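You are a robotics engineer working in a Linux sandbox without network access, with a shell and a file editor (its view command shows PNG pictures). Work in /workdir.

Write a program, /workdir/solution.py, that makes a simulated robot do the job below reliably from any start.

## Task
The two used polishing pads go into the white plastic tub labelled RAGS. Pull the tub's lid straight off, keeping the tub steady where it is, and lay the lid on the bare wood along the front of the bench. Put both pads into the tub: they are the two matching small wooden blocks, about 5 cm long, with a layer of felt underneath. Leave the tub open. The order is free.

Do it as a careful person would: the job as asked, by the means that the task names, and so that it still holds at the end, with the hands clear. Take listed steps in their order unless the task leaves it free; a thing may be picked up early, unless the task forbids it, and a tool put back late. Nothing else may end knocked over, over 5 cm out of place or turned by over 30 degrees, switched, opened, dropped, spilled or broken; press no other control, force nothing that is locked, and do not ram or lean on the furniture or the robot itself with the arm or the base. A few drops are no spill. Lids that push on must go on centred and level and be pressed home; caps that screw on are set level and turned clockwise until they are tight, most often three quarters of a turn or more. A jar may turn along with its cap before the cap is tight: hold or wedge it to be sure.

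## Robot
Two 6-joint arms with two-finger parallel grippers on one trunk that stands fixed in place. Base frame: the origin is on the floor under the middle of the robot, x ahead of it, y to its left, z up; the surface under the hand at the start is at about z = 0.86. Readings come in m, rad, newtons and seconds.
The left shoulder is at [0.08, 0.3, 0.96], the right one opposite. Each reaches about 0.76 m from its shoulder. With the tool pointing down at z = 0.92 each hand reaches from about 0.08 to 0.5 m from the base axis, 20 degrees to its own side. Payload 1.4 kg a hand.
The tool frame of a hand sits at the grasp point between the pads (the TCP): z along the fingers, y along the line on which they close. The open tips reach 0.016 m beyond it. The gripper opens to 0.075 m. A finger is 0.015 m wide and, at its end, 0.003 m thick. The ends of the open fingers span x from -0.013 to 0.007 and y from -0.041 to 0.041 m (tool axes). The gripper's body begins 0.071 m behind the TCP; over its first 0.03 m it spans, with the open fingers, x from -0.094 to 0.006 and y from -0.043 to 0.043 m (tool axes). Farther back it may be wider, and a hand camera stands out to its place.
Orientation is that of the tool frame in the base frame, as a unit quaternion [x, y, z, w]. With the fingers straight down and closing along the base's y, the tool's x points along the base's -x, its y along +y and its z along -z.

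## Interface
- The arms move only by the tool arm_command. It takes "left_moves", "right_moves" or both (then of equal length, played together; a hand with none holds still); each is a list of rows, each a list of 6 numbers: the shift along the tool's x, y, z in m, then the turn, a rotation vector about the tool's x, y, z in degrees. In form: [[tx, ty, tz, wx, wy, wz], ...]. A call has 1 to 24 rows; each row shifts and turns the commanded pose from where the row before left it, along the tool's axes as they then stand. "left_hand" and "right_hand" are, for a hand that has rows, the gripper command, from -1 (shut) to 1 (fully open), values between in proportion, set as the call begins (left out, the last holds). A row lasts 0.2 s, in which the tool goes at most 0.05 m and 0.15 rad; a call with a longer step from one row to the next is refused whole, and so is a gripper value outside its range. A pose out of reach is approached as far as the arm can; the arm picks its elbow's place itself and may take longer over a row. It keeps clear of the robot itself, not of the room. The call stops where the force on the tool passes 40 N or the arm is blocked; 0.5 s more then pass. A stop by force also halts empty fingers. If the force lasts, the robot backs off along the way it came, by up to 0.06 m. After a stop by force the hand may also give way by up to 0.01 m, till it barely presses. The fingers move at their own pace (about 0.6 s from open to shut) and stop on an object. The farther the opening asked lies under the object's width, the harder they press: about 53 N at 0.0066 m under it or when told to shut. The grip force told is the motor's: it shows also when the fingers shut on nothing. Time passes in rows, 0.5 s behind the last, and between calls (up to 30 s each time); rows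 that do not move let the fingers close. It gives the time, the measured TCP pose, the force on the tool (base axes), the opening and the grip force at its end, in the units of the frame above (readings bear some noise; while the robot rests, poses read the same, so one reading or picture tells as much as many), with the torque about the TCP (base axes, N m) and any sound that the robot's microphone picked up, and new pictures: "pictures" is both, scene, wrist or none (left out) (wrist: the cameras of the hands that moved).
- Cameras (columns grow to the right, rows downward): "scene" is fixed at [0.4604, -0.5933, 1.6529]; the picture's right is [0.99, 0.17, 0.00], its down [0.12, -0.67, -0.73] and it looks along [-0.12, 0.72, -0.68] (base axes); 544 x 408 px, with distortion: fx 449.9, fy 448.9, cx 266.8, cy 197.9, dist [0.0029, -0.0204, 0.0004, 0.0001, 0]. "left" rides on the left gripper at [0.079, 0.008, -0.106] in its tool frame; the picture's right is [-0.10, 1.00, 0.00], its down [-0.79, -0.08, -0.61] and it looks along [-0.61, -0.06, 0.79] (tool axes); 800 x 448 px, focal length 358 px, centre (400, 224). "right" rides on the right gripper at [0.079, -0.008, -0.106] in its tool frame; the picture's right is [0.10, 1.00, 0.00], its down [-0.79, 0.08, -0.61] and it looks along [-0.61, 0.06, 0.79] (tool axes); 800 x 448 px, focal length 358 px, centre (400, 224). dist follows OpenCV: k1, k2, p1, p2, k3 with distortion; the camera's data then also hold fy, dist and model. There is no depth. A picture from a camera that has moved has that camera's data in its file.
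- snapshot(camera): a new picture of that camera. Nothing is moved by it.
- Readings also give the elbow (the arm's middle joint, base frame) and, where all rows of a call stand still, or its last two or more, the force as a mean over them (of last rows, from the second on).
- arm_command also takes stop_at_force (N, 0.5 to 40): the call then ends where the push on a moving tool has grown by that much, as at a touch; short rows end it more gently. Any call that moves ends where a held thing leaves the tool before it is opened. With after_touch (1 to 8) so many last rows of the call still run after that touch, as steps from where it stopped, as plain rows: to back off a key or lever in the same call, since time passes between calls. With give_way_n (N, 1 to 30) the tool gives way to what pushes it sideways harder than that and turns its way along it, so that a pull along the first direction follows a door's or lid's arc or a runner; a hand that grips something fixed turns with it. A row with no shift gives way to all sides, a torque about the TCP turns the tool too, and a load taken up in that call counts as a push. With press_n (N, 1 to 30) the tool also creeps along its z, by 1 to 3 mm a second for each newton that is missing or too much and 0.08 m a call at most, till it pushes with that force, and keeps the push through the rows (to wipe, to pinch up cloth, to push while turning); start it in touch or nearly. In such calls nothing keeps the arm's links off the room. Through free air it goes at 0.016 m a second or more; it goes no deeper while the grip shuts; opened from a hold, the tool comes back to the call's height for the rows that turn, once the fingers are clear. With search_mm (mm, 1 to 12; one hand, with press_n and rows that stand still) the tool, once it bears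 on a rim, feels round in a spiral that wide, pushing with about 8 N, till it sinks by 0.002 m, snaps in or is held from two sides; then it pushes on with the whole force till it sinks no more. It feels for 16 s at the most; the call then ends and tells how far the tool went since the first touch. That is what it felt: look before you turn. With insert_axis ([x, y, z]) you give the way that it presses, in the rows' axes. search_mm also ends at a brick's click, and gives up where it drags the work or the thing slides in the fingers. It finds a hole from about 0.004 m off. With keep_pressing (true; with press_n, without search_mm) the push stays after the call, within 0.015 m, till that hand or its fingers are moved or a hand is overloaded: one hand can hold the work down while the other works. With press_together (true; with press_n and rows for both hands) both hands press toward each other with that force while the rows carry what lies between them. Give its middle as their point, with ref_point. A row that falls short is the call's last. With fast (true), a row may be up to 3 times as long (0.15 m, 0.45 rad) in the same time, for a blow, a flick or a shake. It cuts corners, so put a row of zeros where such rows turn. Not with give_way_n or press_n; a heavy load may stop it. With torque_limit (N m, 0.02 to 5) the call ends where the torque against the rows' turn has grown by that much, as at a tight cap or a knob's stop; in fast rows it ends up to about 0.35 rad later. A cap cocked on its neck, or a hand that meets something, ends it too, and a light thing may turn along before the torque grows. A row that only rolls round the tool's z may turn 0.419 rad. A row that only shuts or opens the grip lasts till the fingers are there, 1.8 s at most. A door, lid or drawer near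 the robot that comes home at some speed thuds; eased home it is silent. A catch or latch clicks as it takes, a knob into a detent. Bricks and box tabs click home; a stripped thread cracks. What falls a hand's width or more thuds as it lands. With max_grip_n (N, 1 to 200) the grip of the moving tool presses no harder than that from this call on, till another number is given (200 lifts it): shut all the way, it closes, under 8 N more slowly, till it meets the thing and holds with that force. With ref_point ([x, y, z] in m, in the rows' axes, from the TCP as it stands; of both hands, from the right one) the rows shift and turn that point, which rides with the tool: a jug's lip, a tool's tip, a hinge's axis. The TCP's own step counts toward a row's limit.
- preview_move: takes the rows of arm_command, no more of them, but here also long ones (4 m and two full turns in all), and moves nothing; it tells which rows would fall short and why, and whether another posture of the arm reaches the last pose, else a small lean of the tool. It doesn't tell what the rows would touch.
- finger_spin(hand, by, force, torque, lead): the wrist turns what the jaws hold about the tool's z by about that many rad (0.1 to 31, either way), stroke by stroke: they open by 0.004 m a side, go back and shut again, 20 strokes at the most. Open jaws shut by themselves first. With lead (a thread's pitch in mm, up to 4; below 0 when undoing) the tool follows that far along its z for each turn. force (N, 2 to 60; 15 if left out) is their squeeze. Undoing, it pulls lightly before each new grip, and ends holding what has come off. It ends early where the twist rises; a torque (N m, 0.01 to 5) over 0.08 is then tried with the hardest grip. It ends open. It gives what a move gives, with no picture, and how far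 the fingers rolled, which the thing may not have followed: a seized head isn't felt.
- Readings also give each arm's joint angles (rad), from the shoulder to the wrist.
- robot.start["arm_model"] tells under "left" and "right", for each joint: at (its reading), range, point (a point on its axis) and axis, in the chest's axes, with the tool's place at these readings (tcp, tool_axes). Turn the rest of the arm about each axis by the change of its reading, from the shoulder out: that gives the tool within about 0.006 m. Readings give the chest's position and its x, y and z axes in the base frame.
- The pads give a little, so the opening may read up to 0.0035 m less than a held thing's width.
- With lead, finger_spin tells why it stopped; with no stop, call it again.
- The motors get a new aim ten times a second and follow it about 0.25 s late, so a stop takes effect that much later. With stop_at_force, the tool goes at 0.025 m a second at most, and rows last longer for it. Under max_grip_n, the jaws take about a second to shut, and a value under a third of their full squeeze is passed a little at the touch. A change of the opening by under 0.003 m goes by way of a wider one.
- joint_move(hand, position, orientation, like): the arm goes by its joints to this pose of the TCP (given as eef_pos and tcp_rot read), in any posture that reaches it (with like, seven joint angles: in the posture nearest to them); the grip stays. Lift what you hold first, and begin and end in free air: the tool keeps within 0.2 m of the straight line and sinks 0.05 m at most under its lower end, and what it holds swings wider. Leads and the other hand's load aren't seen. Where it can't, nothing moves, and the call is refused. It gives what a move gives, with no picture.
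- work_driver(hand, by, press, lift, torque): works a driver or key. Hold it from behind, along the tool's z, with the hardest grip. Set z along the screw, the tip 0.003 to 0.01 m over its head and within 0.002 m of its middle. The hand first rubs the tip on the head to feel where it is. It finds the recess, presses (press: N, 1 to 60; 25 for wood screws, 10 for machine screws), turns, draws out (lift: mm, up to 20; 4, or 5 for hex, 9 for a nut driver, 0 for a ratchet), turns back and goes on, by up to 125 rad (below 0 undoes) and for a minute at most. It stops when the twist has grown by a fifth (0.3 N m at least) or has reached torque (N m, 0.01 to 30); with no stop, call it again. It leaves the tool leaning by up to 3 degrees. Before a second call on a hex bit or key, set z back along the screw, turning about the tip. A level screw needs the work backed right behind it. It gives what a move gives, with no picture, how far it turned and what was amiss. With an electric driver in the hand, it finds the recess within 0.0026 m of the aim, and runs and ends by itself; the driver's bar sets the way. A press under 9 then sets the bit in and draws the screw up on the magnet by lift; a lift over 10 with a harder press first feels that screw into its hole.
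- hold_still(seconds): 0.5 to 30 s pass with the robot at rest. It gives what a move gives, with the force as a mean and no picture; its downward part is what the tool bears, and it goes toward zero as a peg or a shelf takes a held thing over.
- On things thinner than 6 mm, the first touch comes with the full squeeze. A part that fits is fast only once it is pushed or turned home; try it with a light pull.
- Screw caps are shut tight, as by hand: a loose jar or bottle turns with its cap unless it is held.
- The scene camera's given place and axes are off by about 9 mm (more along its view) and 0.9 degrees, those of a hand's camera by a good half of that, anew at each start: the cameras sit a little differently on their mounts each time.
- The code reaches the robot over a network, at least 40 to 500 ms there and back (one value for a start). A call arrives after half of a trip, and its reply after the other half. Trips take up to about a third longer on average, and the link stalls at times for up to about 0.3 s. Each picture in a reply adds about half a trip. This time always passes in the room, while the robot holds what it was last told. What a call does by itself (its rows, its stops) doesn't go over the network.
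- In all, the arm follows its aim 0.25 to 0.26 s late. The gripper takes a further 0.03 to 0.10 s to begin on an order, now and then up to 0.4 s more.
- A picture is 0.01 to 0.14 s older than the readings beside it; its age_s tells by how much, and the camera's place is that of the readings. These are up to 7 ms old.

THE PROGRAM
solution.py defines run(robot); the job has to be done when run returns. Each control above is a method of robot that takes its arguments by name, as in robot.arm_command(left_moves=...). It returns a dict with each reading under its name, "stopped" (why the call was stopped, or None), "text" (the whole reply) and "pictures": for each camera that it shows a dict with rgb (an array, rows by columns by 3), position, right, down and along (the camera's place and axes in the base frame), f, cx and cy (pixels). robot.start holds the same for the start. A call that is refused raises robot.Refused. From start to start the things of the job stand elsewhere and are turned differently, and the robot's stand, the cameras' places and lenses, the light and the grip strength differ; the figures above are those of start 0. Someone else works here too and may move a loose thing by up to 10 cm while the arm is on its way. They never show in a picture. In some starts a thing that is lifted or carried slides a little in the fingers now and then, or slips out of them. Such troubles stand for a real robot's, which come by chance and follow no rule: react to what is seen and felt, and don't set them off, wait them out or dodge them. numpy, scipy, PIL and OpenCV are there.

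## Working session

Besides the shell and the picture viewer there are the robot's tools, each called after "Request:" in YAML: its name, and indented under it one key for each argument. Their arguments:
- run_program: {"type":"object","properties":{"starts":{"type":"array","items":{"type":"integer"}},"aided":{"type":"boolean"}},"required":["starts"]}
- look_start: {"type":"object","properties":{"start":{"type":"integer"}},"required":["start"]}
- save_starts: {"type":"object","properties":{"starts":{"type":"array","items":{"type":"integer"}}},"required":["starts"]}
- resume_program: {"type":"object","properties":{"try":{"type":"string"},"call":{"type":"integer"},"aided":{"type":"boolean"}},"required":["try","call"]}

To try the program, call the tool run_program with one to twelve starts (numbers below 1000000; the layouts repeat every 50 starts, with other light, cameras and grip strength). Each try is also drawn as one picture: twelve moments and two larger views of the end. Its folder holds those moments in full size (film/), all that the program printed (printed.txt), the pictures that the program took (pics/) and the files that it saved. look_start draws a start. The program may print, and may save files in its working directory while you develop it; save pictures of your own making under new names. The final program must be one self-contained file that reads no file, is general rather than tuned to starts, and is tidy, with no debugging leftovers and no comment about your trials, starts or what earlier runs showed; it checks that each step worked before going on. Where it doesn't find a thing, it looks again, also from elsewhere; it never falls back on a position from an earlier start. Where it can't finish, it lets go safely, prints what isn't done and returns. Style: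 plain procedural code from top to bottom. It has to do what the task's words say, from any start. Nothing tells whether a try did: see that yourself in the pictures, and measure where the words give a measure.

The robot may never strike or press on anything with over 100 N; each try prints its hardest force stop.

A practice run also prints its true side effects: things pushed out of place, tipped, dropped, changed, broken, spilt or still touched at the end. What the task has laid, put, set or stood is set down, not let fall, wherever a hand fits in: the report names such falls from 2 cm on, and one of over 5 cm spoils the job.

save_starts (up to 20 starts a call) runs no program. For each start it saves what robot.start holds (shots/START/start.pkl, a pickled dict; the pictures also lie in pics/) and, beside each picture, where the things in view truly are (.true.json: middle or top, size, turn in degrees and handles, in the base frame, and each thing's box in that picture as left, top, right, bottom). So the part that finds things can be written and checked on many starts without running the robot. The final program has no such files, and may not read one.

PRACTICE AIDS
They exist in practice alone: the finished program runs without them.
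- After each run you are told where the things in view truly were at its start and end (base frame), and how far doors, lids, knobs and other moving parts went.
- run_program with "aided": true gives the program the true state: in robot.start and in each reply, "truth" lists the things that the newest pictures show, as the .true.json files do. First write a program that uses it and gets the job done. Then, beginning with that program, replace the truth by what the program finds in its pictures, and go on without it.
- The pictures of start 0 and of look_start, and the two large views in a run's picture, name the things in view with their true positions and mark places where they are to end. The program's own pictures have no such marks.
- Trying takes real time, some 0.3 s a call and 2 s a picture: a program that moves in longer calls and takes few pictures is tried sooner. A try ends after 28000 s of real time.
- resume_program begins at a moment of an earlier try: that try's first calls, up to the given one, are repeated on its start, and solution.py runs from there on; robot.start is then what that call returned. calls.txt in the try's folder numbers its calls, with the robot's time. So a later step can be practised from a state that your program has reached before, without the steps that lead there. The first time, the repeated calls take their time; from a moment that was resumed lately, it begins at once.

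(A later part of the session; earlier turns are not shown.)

Request:
run_program:
  starts: [254,265,267,272,274,275,276,283,289,294]

```text
start 254: the program ran to its end; ended at 246 s after 112 calls; force stops 0; side effects: none; picture: runs/103_start254/film.png
truly, at the start (base frame, m): white tub middle [0.532, 0.184, 0.935], turned 119.0 degrees; felt oil pad middle [0.561, -0.25, 0.874], turned 160.0 degrees; felt wax pad middle [0.434, -0.09, 0.874], turned -7.0 degrees; white tub lid middle [0.532, 0.184, 1.014], turned 119.0 degrees; practice fingerboard middle [0.745, 0.465, 0.875], turned -90.0 degrees
truly, at the end (base frame, m): white tub middle [0.533, 0.187, 0.935], turned 119.0 degrees; bench front strip top [0.505, -0.65, 0.86], turned -90.0 degrees; felt wax pad middle [0.524, 0.208, 0.906], turned -48.0 degrees; white tub lid middle [0.511, -0.375, 0.863], turned -9.0 degrees; first new fret middle [0.667, 0.465, 0.894], slid to 0.0 (shut 0.0, open 0.002)
truly, parts that move: low E tuning key turns from 0 (shut) to 360 (open) degrees: -0 at the start, -0 to -0 on the way, -0 at the end; A tuning key turns from 0 (shut) to 360 (open) degrees: -0 at the start, -0 to -0 on the way, -0 at the end; D tuning key turns from 0 (shut) to 360 (open) degrees: -0 at the start, -0 to -0 on the way, -0 at the end; pickup selector switch turns from -22 (shut) to 22 (open) degrees: -0 at the start, -0 to -0 on the way, -0 at the end; first new fret slides from 0 (shut) to 2 (open) mm: 0 at the start, 0 to 0 on the way, 0 at the end; second new fret slides from 0 (shut) to 2 (open) mm: 0 at the start, 0 to 0 on the way, 0 at the end; third new fret slides from 0 (shut) to 2 (open) mm: 0 at the start, 0 to 0 on the way, 0 at the end
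Setback: the left camera does not show the pad where it was expected.

start 265: the program ran to its end; ended at 214 s after 108 calls; force stops 0; side effects: none; picture: runs/103_start265/film.png
truly, at the start (base frame, m): white tub middle [0.452, -0.003, 0.935], turned -33.0 degrees; felt oil pad middle [0.422, -0.263, 0.874], turned 90.0 degrees; felt wax pad middle [0.414, -0.135, 0.874], turned 145.0 degrees; sanding block middle [0.665, 0.27, 0.878], turned -2.0 degrees; first new fret middle [0.617, 0.465, 0.894], slid to 0.0 (shut 0.0, open 0.002); oil dish middle [0.645, 0.18, 0.874], turned -90.0 degrees; second new fret middle [0.651, 0.465, 0.894], slid to 0.0 (shut 0.0, open 0.002); white tub lid middle [0.452, -0.003, 1.014], turned -33.0 degrees; practice fingerboard middle [0.695, 0.465, 0.875], turned -90.0 degrees; guitar bridge middle [0.645, -0.215, 0.869], turned -10.0 degrees; bone nut blank middle [0.685, 0.095, 0.866], turned -82.0 degrees; fret hammer middle [0.725, 0.375, 0.87], turned 0.0 degrees; D tuning key middle [0.749, 0.165, 0.905], turned to -0.0 degrees (shut 0.0, open 360.0); steel screw dish middle [0.645, -0.115, 0.872], turned -90.0 degrees; A tuning key middle [0.749, 0.13, 0.914], turned to -0.0 degrees (shut 0.0, open 360.0); green buffing compound bar middle [0.703, -0.268, 0.871], turned -84.0 degrees
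truly, at the end (base frame, m): white tub middle [0.456, 0.0, 0.935], turned -32.0 degrees; bench front strip top [0.455, -0.65, 0.86], turned -90.0 degrees; felt oil pad middle [0.459, -0.021, 0.88], turned 58.0 degrees; white tub lid middle [0.467, -0.42, 0.863], turned -90.0 degrees; first new fret middle [0.617, 0.465, 0.894], slid to 0.0 (shut 0.0, open 0.002); second new fret middle [0.651, 0.465, 0.894], slid to 0.0 (shut 0.0, open 0.002)
truly, parts that move: first new fret slides from 0 (shut) to 2 (open) mm: 0 at the start, 0 to 0 on the way, 0 at the end; second new fret slides from 0 (shut) to 2 (open) mm: 0 at the start, 0 to 0 on the way, 0 at the end; D tuning key turns from 0 (shut) to 360 (open) degrees: -0 at the start, -0 to -0 on the way, -0 at the end; A tuning key turns from 0 (shut) to 360 (open) degrees: -0 at the start, -0 to -0 on the way, -0 at the end; pickup selector switch turns from -22 (shut) to 22 (open) degrees: -0 at the start, -0 to -0 on the way, -0 at the end; low E tuning key turns from 0 (shut) to 360 (open) degrees: -0 at the start, -0 to -0 on the way, -0 at the end; high E tuning key turns from 0 (shut) to 360 (open) degrees: 0 at the start, 0 to 0 on the way, 0 at the end; bass thumbwheel turns from 0 (shut) to 360 (open) degrees: 0 at the start, 0 to 0 on the way, 0 at the end

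start 267: the program ran to its end; ended at 212 s after 108 calls; force stops 0; side effects: none; picture: runs/103_start267/film.png
truly, at the start (base frame, m): white tub middle [0.461, 0.195, 0.935], turned 167.0 degrees; felt oil pad middle [0.475, -0.159, 0.874], turned 134.0 degrees; felt wax pad middle [0.528, -0.037, 0.874], turned 98.0 degrees; white tub lid middle [0.461, 0.195, 1.014], turned 167.0 degrees; guitar bridge middle [0.645, -0.165, 0.869], turned -10.0 degrees; green buffing compound bar middle [0.703, -0.218, 0.871], turned -84.0 degrees; pickup screw middle [0.638, -0.065, 0.869], turned -77.0 degrees; pickup screw middle [0.649, -0.068, 0.869], turned -109.0 degrees; steel screw dish middle [0.645, -0.065, 0.872], turned -90.0 degrees; old toothbrush middle [0.715, -0.07, 0.871], turned -88.0 degrees; gold guitar middle [0.8, -0.251, 0.926], turned -90.0 degrees; practice fingerboard middle [0.695, 0.515, 0.875], turned -90.0 degrees
truly, at the end (base frame, m): white tub middle [0.465, 0.202, 0.935], turned 168.0 degrees; bench front strip top [0.455, -0.6, 0.86], turned -90.0 degrees; felt oil pad middle [0.445, 0.214, 0.878], turned -171.0 degrees; felt wax pad middle [0.485, 0.185, 0.88], turned 55.0 degrees; white tub lid middle [0.459, -0.333, 0.863], turned 88.0 degrees; first new fret middle [0.617, 0.515, 0.894], slid to 0.0 (shut 0.0, open 0.002); second new fret middle [0.651, 0.515, 0.894], slid to 0.0 (shut 0.0, open 0.002)
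truly, parts that move: low E tuning key turns from 0 (shut) to 360 (open) degrees: -0 at the start, -0 to -0 on the way, -0 at the end; A tuning key turns from 0 (shut) to 360 (open) degrees: -0 at the start, -0 to -0 on the way, -0 at the end; D tuning key turns from 0 (shut) to 360 (open) degrees: -0 at the start, -0 to -0 on the way, -0 at the end; pickup selector switch turns from -22 (shut) to 22 (open) degrees: -0 at the start, -0 to -0 on the way, -0 at the end; first new fret slides from 0 (shut) to 2 (open) mm: 0 at the start, 0 to 0 on the way, 0 at the end; second new fret slides from 0 (shut) to 2 (open) mm: 0 at the start, 0 to 0 on the way, 0 at the end; third new fret slides from 0 (shut) to 2 (open) mm: 0 at the start, 0 to 0 on the way, 0 at the end

start 272: the program ran to its end; ended at 250 s after 126 calls; force stops 0; side effects: none; picture: runs/103_start272/film.png
truly, at the start (base frame, m): white tub middle [0.529, 0.268, 0.935], turned 162.0 degrees; bench front strip top [0.505, -0.55, 0.86], turned -90.0 degrees; felt oil pad middle [0.552, 0.041, 0.874], turned -160.0 degrees; felt wax pad middle [0.589, -0.046, 0.874], turned 55.0 degrees; white tub lid middle [0.529, 0.268, 1.014], turned 162.0 degrees; guitar bridge middle [0.695, -0.115, 0.869], turned -10.0 degrees; pickup selector switch middle [0.75, -0.284, 0.967], turned to -0.0 degrees (shut -22.0, open 22.0); green buffing compound bar middle [0.753, -0.168, 0.871], turned -84.0 degrees; oil dish middle [0.695, 0.28, 0.874], turned -90.0 degrees; steel screw dish middle [0.695, -0.015, 0.872], turned -90.0 degrees; sanding block middle [0.715, 0.37, 0.878], turned -2.0 degrees; bone nut blank middle [0.735, 0.195, 0.866], turned -82.0 degrees
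truly, at the end (base frame, m): white tub middle [0.531, 0.276, 0.935], turned 162.0 degrees; bench front strip top [0.505, -0.55, 0.86], turned -90.0 degrees; felt oil pad middle [0.552, 0.279, 0.878], turned -27.0 degrees; white tub lid middle [0.514, -0.206, 0.863], turned 89.0 degrees
truly, parts that move: pickup selector switch turns from -22 (shut) to 22 (open) degrees: -0 at the start, -0 to -0 on the way, -0 at the end; low E tuning key turns from 0 (shut) to 360 (open) degrees: -0 at the start, -0 to -0 on the way, -0 at the end; A tuning key turns from 0 (shut) to 360 (open) degrees: -0 at the start, -0 to -0 on the way, -0 at the end; D tuning key turns from 0 (shut) to 360 (open) degrees: -0 at the start, -0 to -0 on the way, -0 at the end; B tuning key turns from 0 (shut) to 360 (open) degrees: 0 at the start, 0 to 0 on the way, 0 at the end; high E tuning key turns from 0 (shut) to 360 (open) degrees: 0 at the start, 0 to 0 on the way, 0 at the end; bass thumbwheel turns from 0 (shut) to 360 (open) degrees: 0 at the start, 0 to 0 on the way, 0 at the end; first new fret slides from 0 (shut) to 2 (open) mm: 0 at the start, 0 to 0 on the way, 0 at the end

start 274: the program ran to its end; ended at 210 s after 112 calls; force stops 0; side effects: none; picture: runs/103_start274/film.png
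truly, at the start (base frame, m): white tub middle [0.525, 0.17, 0.935], turned -139.0 degrees; bench front strip top [0.505, -0.6, 0.86], turned -90.0 degrees; felt oil pad middle [0.58, -0.203, 0.874], turned 86.0 degrees; felt wax pad middle [0.469, -0.132, 0.874], turned 104.0 degrees; white tub lid middle [0.525, 0.17, 1.014], turned -139.0 degrees; guitar bridge middle [0.695, -0.165, 0.869], turned -10.0 degrees; pickup selector switch middle [0.75, -0.334, 0.967], turned to -0.0 degrees (shut -22.0, open 22.0); green buffing compound bar middle [0.753, -0.218, 0.871], turned -84.0 degrees; pickup screw middle [0.688, -0.065, 0.869], turned -77.0 degrees; pickup screw middle [0.699, -0.068, 0.869], turned -109.0 degrees; steel screw dish middle [0.695, -0.065, 0.872], turned -90.0 degrees; practice fingerboard middle [0.745, 0.515, 0.875], turned -90.0 degrees; old toothbrush middle [0.765, -0.07, 0.871], turned -88.0 degrees
truly, at the end (base frame, m): white tub middle [0.524, 0.179, 0.935], turned -142.0 degrees; bench front strip top [0.505, -0.6, 0.86], turned -90.0 degrees; felt oil pad middle [0.505, 0.172, 0.878], turned 45.0 degrees; felt wax pad middle [0.55, 0.167, 0.88], turned 44.0 degrees; white tub lid middle [0.503, -0.325, 0.863], turned -177.0 degrees
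truly, parts that move: pickup selector switch turns from -22 (shut) to 22 (open) degrees: -0 at the start, -0 to -0 on the way, -0 at the end; A tuning key turns from 0 (shut) to 360 (open) degrees: -0 at the start, -0 to -0 on the way, -0 at the end; D tuning key turns from 0 (shut) to 360 (open) degrees: -0 at the start, -0 to -0 on the way, -0 at the end; first new fret slides from 0 (shut) to 2 (open) mm: 0 at the start, 0 to 0 on the way, 0 at the end; low E tuning key turns from 0 (shut) to 360 (open) degrees: -0 at the start, -0 to -0 on the way, -0 at the end; bass thumbwheel turns from 0 (shut) to 360 (open) degrees: 0 at the start, 0 to 0 on the way, 0 at the end

start 275: the program ran to its end; ended at 246 s after 117 calls; force stops 0; side effects: none; picture: runs/103_start275/film.png
truly, at the start (base frame, m): white tub middle [0.484, 0.003, 0.935], turned 99.0 degrees; felt oil pad middle [0.447, -0.129, 0.874], turned 134.0 degrees; felt wax pad middle [0.531, -0.267, 0.874], turned 53.0 degrees; first new fret middle [0.617, 0.415, 0.894], slid to 0.0 (shut 0.0, open 0.002); guitar bridge middle [0.645, -0.265, 0.869], turned -10.0 degrees; sanding block middle [0.665, 0.22, 0.878], turned -2.0 degrees; second new fret middle [0.651, 0.415, 0.894], slid to 0.0 (shut 0.0, open 0.002); steel screw dish middle [0.645, -0.165, 0.872], turned -90.0 degrees; oil dish middle [0.645, 0.13, 0.874], turned -90.0 degrees; green buffing compound bar middle [0.703, -0.318, 0.871], turned -84.0 degrees; third new fret middle [0.683, 0.415, 0.894], slid to 0.0 (shut 0.0, open 0.002); practice fingerboard middle [0.695, 0.415, 0.875], turned -90.0 degrees; white tub lid middle [0.484, 0.003, 1.014], turned 99.0 degrees; old toothbrush middle [0.715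, -0.17, 0.871], turned -88.0 degrees; fret hammer middle [0.725, 0.325, 0.87], turned 0.0 degrees; bone nut blank middle [0.685, 0.045, 0.866], turned -82.0 degrees
truly, at the end (base frame, m): white tub middle [0.487, -0.002, 0.935], turned 98.0 degrees; bench front strip top [0.455, -0.7, 0.86], turned -90.0 degrees; felt oil pad middle [0.491, -0.026, 0.878], turned -97.0 degrees; white tub lid middle [0.453, 0.216, 0.863], turned 87.0 degrees; first new fret middle [0.617, 0.415, 0.894], slid to 0.0 (shut 0.0, open 0.002); second new fret middle [0.651, 0.415, 0.894], slid to 0.0 (shut 0.0, open 0.002)
truly, parts that move: first new fret slides from 0 (shut) to 2 (open) mm: 0 at the start, 0 to 0 on the way, 0 at the end; second new fret slides from 0 (shut) to 2 (open) mm: 0 at the start, 0 to 0 on the way, 0 at the end; third new fret slides from 0 (shut) to 2 (open) mm: 0 at the start, 0 to 0 on the way, 0 at the end; D tuning key turns from 0 (shut) to 360 (open) degrees: -0 at the start, -0 to -0 on the way, -0 at the end; A tuning key turns from 0 (shut) to 360 (open) degrees: -0 at the start, -0 to -0 on the way, -0 at the end; low E tuning key turns from 0 (shut) to 360 (open) degrees: -0 at the start, -0 to -0 on the way, -0 at the end; pickup selector switch turns from -22 (shut) to 22 (open) degrees: -0 at the start, -0 to -0 on the way, -0 at the end; high E tuning key turns from 0 (shut) to 360 (open) degrees: 0 at the start, 0 to 0 on the way, 0 at the end

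start 276: the program ran to its end; ended at 214 s after 110 calls; force stops 0; side effects: none; picture: runs/103_start276/film.png
truly, at the start (base frame, m): white tub middle [0.507, 0.127, 0.935], turned -62.0 degrees; felt oil pad middle [0.569, -0.152, 0.874], turned 164.0 degrees; felt wax pad middle [0.433, -0.142, 0.874], turned -105.0 degrees; white tub lid middle [0.507, 0.127, 1.014], turned -62.0 degrees; oil dish middle [0.695, 0.28, 0.874], turned -90.0 degrees; sanding block middle [0.715, 0.37, 0.878], turned -2.0 degrees; guitar bridge middle [0.695, -0.115, 0.869], turned -10.0 degrees; bone nut blank middle [0.735, 0.195, 0.866], turned -82.0 degrees; first new fret middle [0.667, 0.565, 0.894], slid to 0.0 (shut 0.0, open 0.002); green buffing compound bar middle [0.753, -0.168, 0.871], turned -84.0 degrees; second new fret middle [0.701, 0.565, 0.894], slid to 0.0 (shut 0.0, open 0.002); D tuning key middle [0.799, 0.265, 0.905], turned to -0.0 degrees (shut 0.0, open 360.0); A tuning key middle [0.799, 0.23, 0.914], turned to -0.0 degrees (shut 0.0, open 360.0); steel screw dish middle [0.695, -0.015, 0.872], turned -90.0 degrees; low E tuning key middle [0.799, 0.195, 0.922], turned to -0.0 degrees (shut 0.0, open 360.0); practice fingerboard middle [0.745, 0.565, 0.875], turned -90.0 degrees
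truly, at the end (base frame, m): white tub middle [0.508, 0.128, 0.935], turned -65.0 degrees; bench front strip top [0.505, -0.55, 0.86], turned -90.0 degrees; white tub lid middle [0.52, -0.297, 0.863], turned -167.0 degrees
truly, parts that move: first new fret slides from 0 (shut) to 2 (open) mm: 0 at the start, 0 to 0 on the way, 0 at the end; second new fret slides from 0 (shut) to 2 (open) mm: 0 at the start, 0 to 0 on the way, 0 at the end; D tuning key turns from 0 (shut) to 360 (open) degrees: -0 at the start, -0 to -0 on the way, -0 at the end; A tuning key turns from 0 (shut) to 360 (open) degrees: -0 at the start, -0 to -0 on the way, -0 at the end; low E tuning key turns from 0 (shut) to 360 (open) degrees: -0 at the start, -0 to -0 on the way, -0 at the end; pickup selector switch turns from -22 (shut) to 22 (open) degrees: -0 at the start, -0 to -0 on the way, -0 at the end; high E tuning key turns from 0 (shut) to 360 (open) degrees: 0 at the start, 0 to 0 on the way, 0 at the end

start 283: the program ran to its end; ended at 228 s after 111 calls; force stops 0; side effects: none; picture: runs/103_start283/film.png
truly, at the start (base frame, m): white tub middle [0.506, 0.122, 0.935], turned -131.0 degrees; bench front strip top [0.505, -0.65, 0.86], turned -90.0 degrees; felt oil pad middle [0.555, -0.107, 0.874], turned -104.0 degrees; felt wax pad middle [0.432, -0.154, 0.874], turned 136.0 degrees; white tub lid middle [0.506, 0.122, 1.014], turned -131.0 degrees; guitar bridge middle [0.695, -0.215, 0.869], turned -10.0 degrees; first new fret middle [0.667, 0.465, 0.894], slid to 0.0 (shut 0.0, open 0.002); sanding block middle [0.715, 0.27, 0.878], turned -2.0 degrees; oil dish middle [0.695, 0.18, 0.874], turned -90.0 degrees; second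 new fret middle [0.701, 0.465, 0.894], slid to 0.0 (shut 0.0, open 0.002); steel screw dish middle [0.695, -0.115, 0.872], turned -90.0 degrees; green buffing compound bar middle [0.753, -0.268, 0.871], turned -84.0 degrees; third new fret middle [0.733, 0.465, 0.894], slid to 0.0 (shut 0.0, open 0.002); practice fingerboard middle [0.745, 0.465, 0.875], turned -90.0 degrees; bone nut blank middle [0.735, 0.095, 0.866], turned -82.0 degrees; fret hammer middle [0.775, 0.375, 0.87], turned 0.0 degrees
truly, at the end (base frame, m): white tub middle [0.506, 0.129, 0.935], turned -126.0 degrees; bench front strip top [0.505, -0.65, 0.86], turned -90.0 degrees; felt oil pad middle [0.504, 0.156, 0.88], turned -145.0 degrees; felt wax pad middle [0.522, 0.127, 0.878], turned -145.0 degrees; white tub lid middle [0.505, -0.298, 0.863], turned -109.0 degrees
truly, parts that move: first new fret slides from 0 (shut) to 2 (open) mm: 0 at the start, 0 to 0 on the way, 0 at the end; second new fret slides from 0 (shut) to 2 (open) mm: 0 at the start, 0 to 0 on the way, 0 at the end; third new fret slides from 0 (shut) to 2 (open) mm: 0 at the start, 0 to 0 on the way, 0 at the end; low E tuning key turns from 0 (shut) to 360 (open) degrees: -0 at the start, -0 to -0 on the way, -0 at the end; D tuning key turns from 0 (shut) to 360 (open) degrees: -0 at the start, -0 to -0 on the way, -0 at the end; A tuning key turns from 0 (shut) to 360 (open) degrees: -0 at the start, -0 to -0 on the way, -0 at the end; pickup selector switch turns from -22 (shut) to 22 (open) degrees: -0 at the start, -0 to -0 on the way, -0 at the end
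Setback: the right camera does not show the pad where it was expected.

start 289: the program ran to its end; ended at 268 s after 128 calls; force stops 0; side effects: none; picture: runs/103_start289/film.png
truly, at the start (base frame, m): white tub middle [0.53, 0.003, 0.935], turned 5.0 degrees; felt oil pad middle [0.482, -0.105, 0.874], turned -14.0 degrees; felt wax pad middle [0.442, -0.244, 0.874], turned 15.0 degrees; first new fret middle [0.667, 0.465, 0.894], slid to 0.0 (shut 0.0, open 0.002); sanding block middle [0.715, 0.27, 0.878], turned -2.0 degrees; oil dish middle [0.695, 0.18, 0.874], turned -90.0 degrees; second new fret middle [0.701, 0.465, 0.894], slid to 0.0 (shut 0.0, open 0.002); white tub lid middle [0.53, 0.003, 1.014], turned 5.0 degrees; practice fingerboard middle [0.745, 0.465, 0.875], turned -90.0 degrees; bone nut blank middle [0.735, 0.095, 0.866], turned -82.0 degrees; guitar bridge middle [0.695, -0.215, 0.869], turned -10.0 degrees; fret hammer middle [0.775, 0.375, 0.87], turned 0.0 degrees; D tuning key middle [0.799, 0.165, 0.905], turned to -0.0 degrees (shut 0.0, open 360.0); steel screw dish middle [0.695, -0.115, 0.872], turned -90.0 degrees; A tuning key middle [0.799, 0.13, 0.914], turned to -0.0 degrees (shut 0.0, open 360.0); green buffing compound bar middle [0.753, -0.268, 0.871], turned -84.0 degrees
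truly, at the end (base frame, m): white tub middle [0.533, -0.002, 0.935], turned 6.0 degrees; bench front strip top [0.505, -0.65, 0.86], turned -90.0 degrees; white tub lid middle [0.536, 0.199, 0.863], turned 91.0 degrees; first new fret middle [0.667, 0.465, 0.894], slid to 0.0 (shut 0.0, open 0.002)
truly, parts that move: first new fret slides from 0 (shut) to 2 (open) mm: 0 at the start, 0 to 0 on the way, 0 at the end; second new fret slides from 0 (shut) to 2 (open) mm: 0 at the start, 0 to 0 on the way, 0 at the end; D tuning key turns from 0 (shut) to 360 (open) degrees: -0 at the start, -0 to -0 on the way, -0 at the end; A tuning key turns from 0 (shut) to 360 (open) degrees: -0 at the start, -0 to -0 on the way, -0 at the end; low E tuning key turns from 0 (shut) to 360 (open) degrees: -0 at the start, -0 to -0 on the way, -0 at the end; pickup selector switch turns from -22 (shut) to 22 (open) degrees: -0 at the start, -0 to -0 on the way, -0 at the end; high E tuning key turns from 0 (shut) to 360 (open) degrees: 0 at the start, 0 to 0 on the way, 0 at the end

start 294: the program ran to its end; ended at 228 s after 101 calls; force stops 0; side effects: none; picture: runs/103_start294/film.png
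truly, at the start (base frame, m): white tub middle [0.535, 0.038, 0.935], turned -137.0 degrees; bench front strip top [0.505, -0.7, 0.86], turned -90.0 degrees; felt oil pad middle [0.497, -0.323, 0.874], turned -109.0 degrees; felt wax pad middle [0.408, -0.097, 0.874], turned -25.0 degrees; guitar bridge middle [0.695, -0.265, 0.869], turned -10.0 degrees; pickup screw middle [0.688, -0.165, 0.869], turned -77.0 degrees; white tub lid middle [0.535, 0.038, 1.014], turned -137.0 degrees; steel screw dish middle [0.695, -0.165, 0.872], turned -90.0 degrees; pickup screw middle [0.699, -0.168, 0.869], turned -109.0 degrees; oil dish middle [0.695, 0.13, 0.874], turned -90.0 degrees; green buffing compound bar middle [0.753, -0.318, 0.871], turned -84.0 degrees; old toothbrush middle [0.765, -0.17, 0.871], turned -88.0 degrees
truly, at the end (base frame, m): white tub middle [0.545, 0.032, 0.935], turned -144.0 degrees; bench front strip top [0.505, -0.7, 0.86], turned -90.0 degrees; felt wax pad middle [0.544, 0.014, 0.878], turned -120.0 degrees; white tub lid middle [0.501, 0.245, 0.863], turned -91.0 degrees
truly, parts that move: first new fret slides from 0 (shut) to 2 (open) mm: 0 at the start, 0 to 0 on the way, 0 at the end; A tuning key turns from 0 (shut) to 360 (open) degrees: -0 at the start, -0 to -0 on the way, -0 at the end; second new fret slides from 0 (shut) to 2 (open) mm: 0 at the start, 0 to 0 on the way, 0 at the end; third new fret slides from 0 (shut) to 2 (open) mm: 0 at the start, 0 to 0 on the way, 0 at the end; low E tuning key turns from 0 (shut) to 360 (open) degrees: -0 at the start, -0 to -0 on the way, -0 at the end; D tuning key turns from 0 (shut) to 360 (open) degrees: -0 at the start, -0 to -0 on the way, -0 at the end; pickup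 selector switch turns from -22 (shut) to 22 (open) degrees: -0 at the start, -0 to -0 on the way, -0 at the end; bass thumbwheel turns from 0 (shut) to 360 (open) degrees: 0 at the start, 0 to 0 on the way, 0 at the end
```

```bash
cd /workdir; cat > dev/ends.py <<'E'
import sys,glob
from PIL import Image, ImageDraw
n=sys.argv[1]
fs=sorted(glob.glob(f'runs/{n}_*/film.png'))
for k in range(0,len(fs),6):
    part=fs[k:k+6]
    m=Image.new('RGB',(1920,330*((len(part)+1)//2)))
    for i,f in enumerate(part):
        im=Image.open(f).crop((0,560,1280,1000)).resize((960,330))
        ImageDraw.Draw(im).text((5,5),f.split('/')[1],fill=(255,255,0))
        m.paste(im,((i%2)*960,(i//2)*330))
    m.save(f'dev/end{n}_{k//6}.png')
E
python3 dev/ends.py 103
```

```text
(no output)
```

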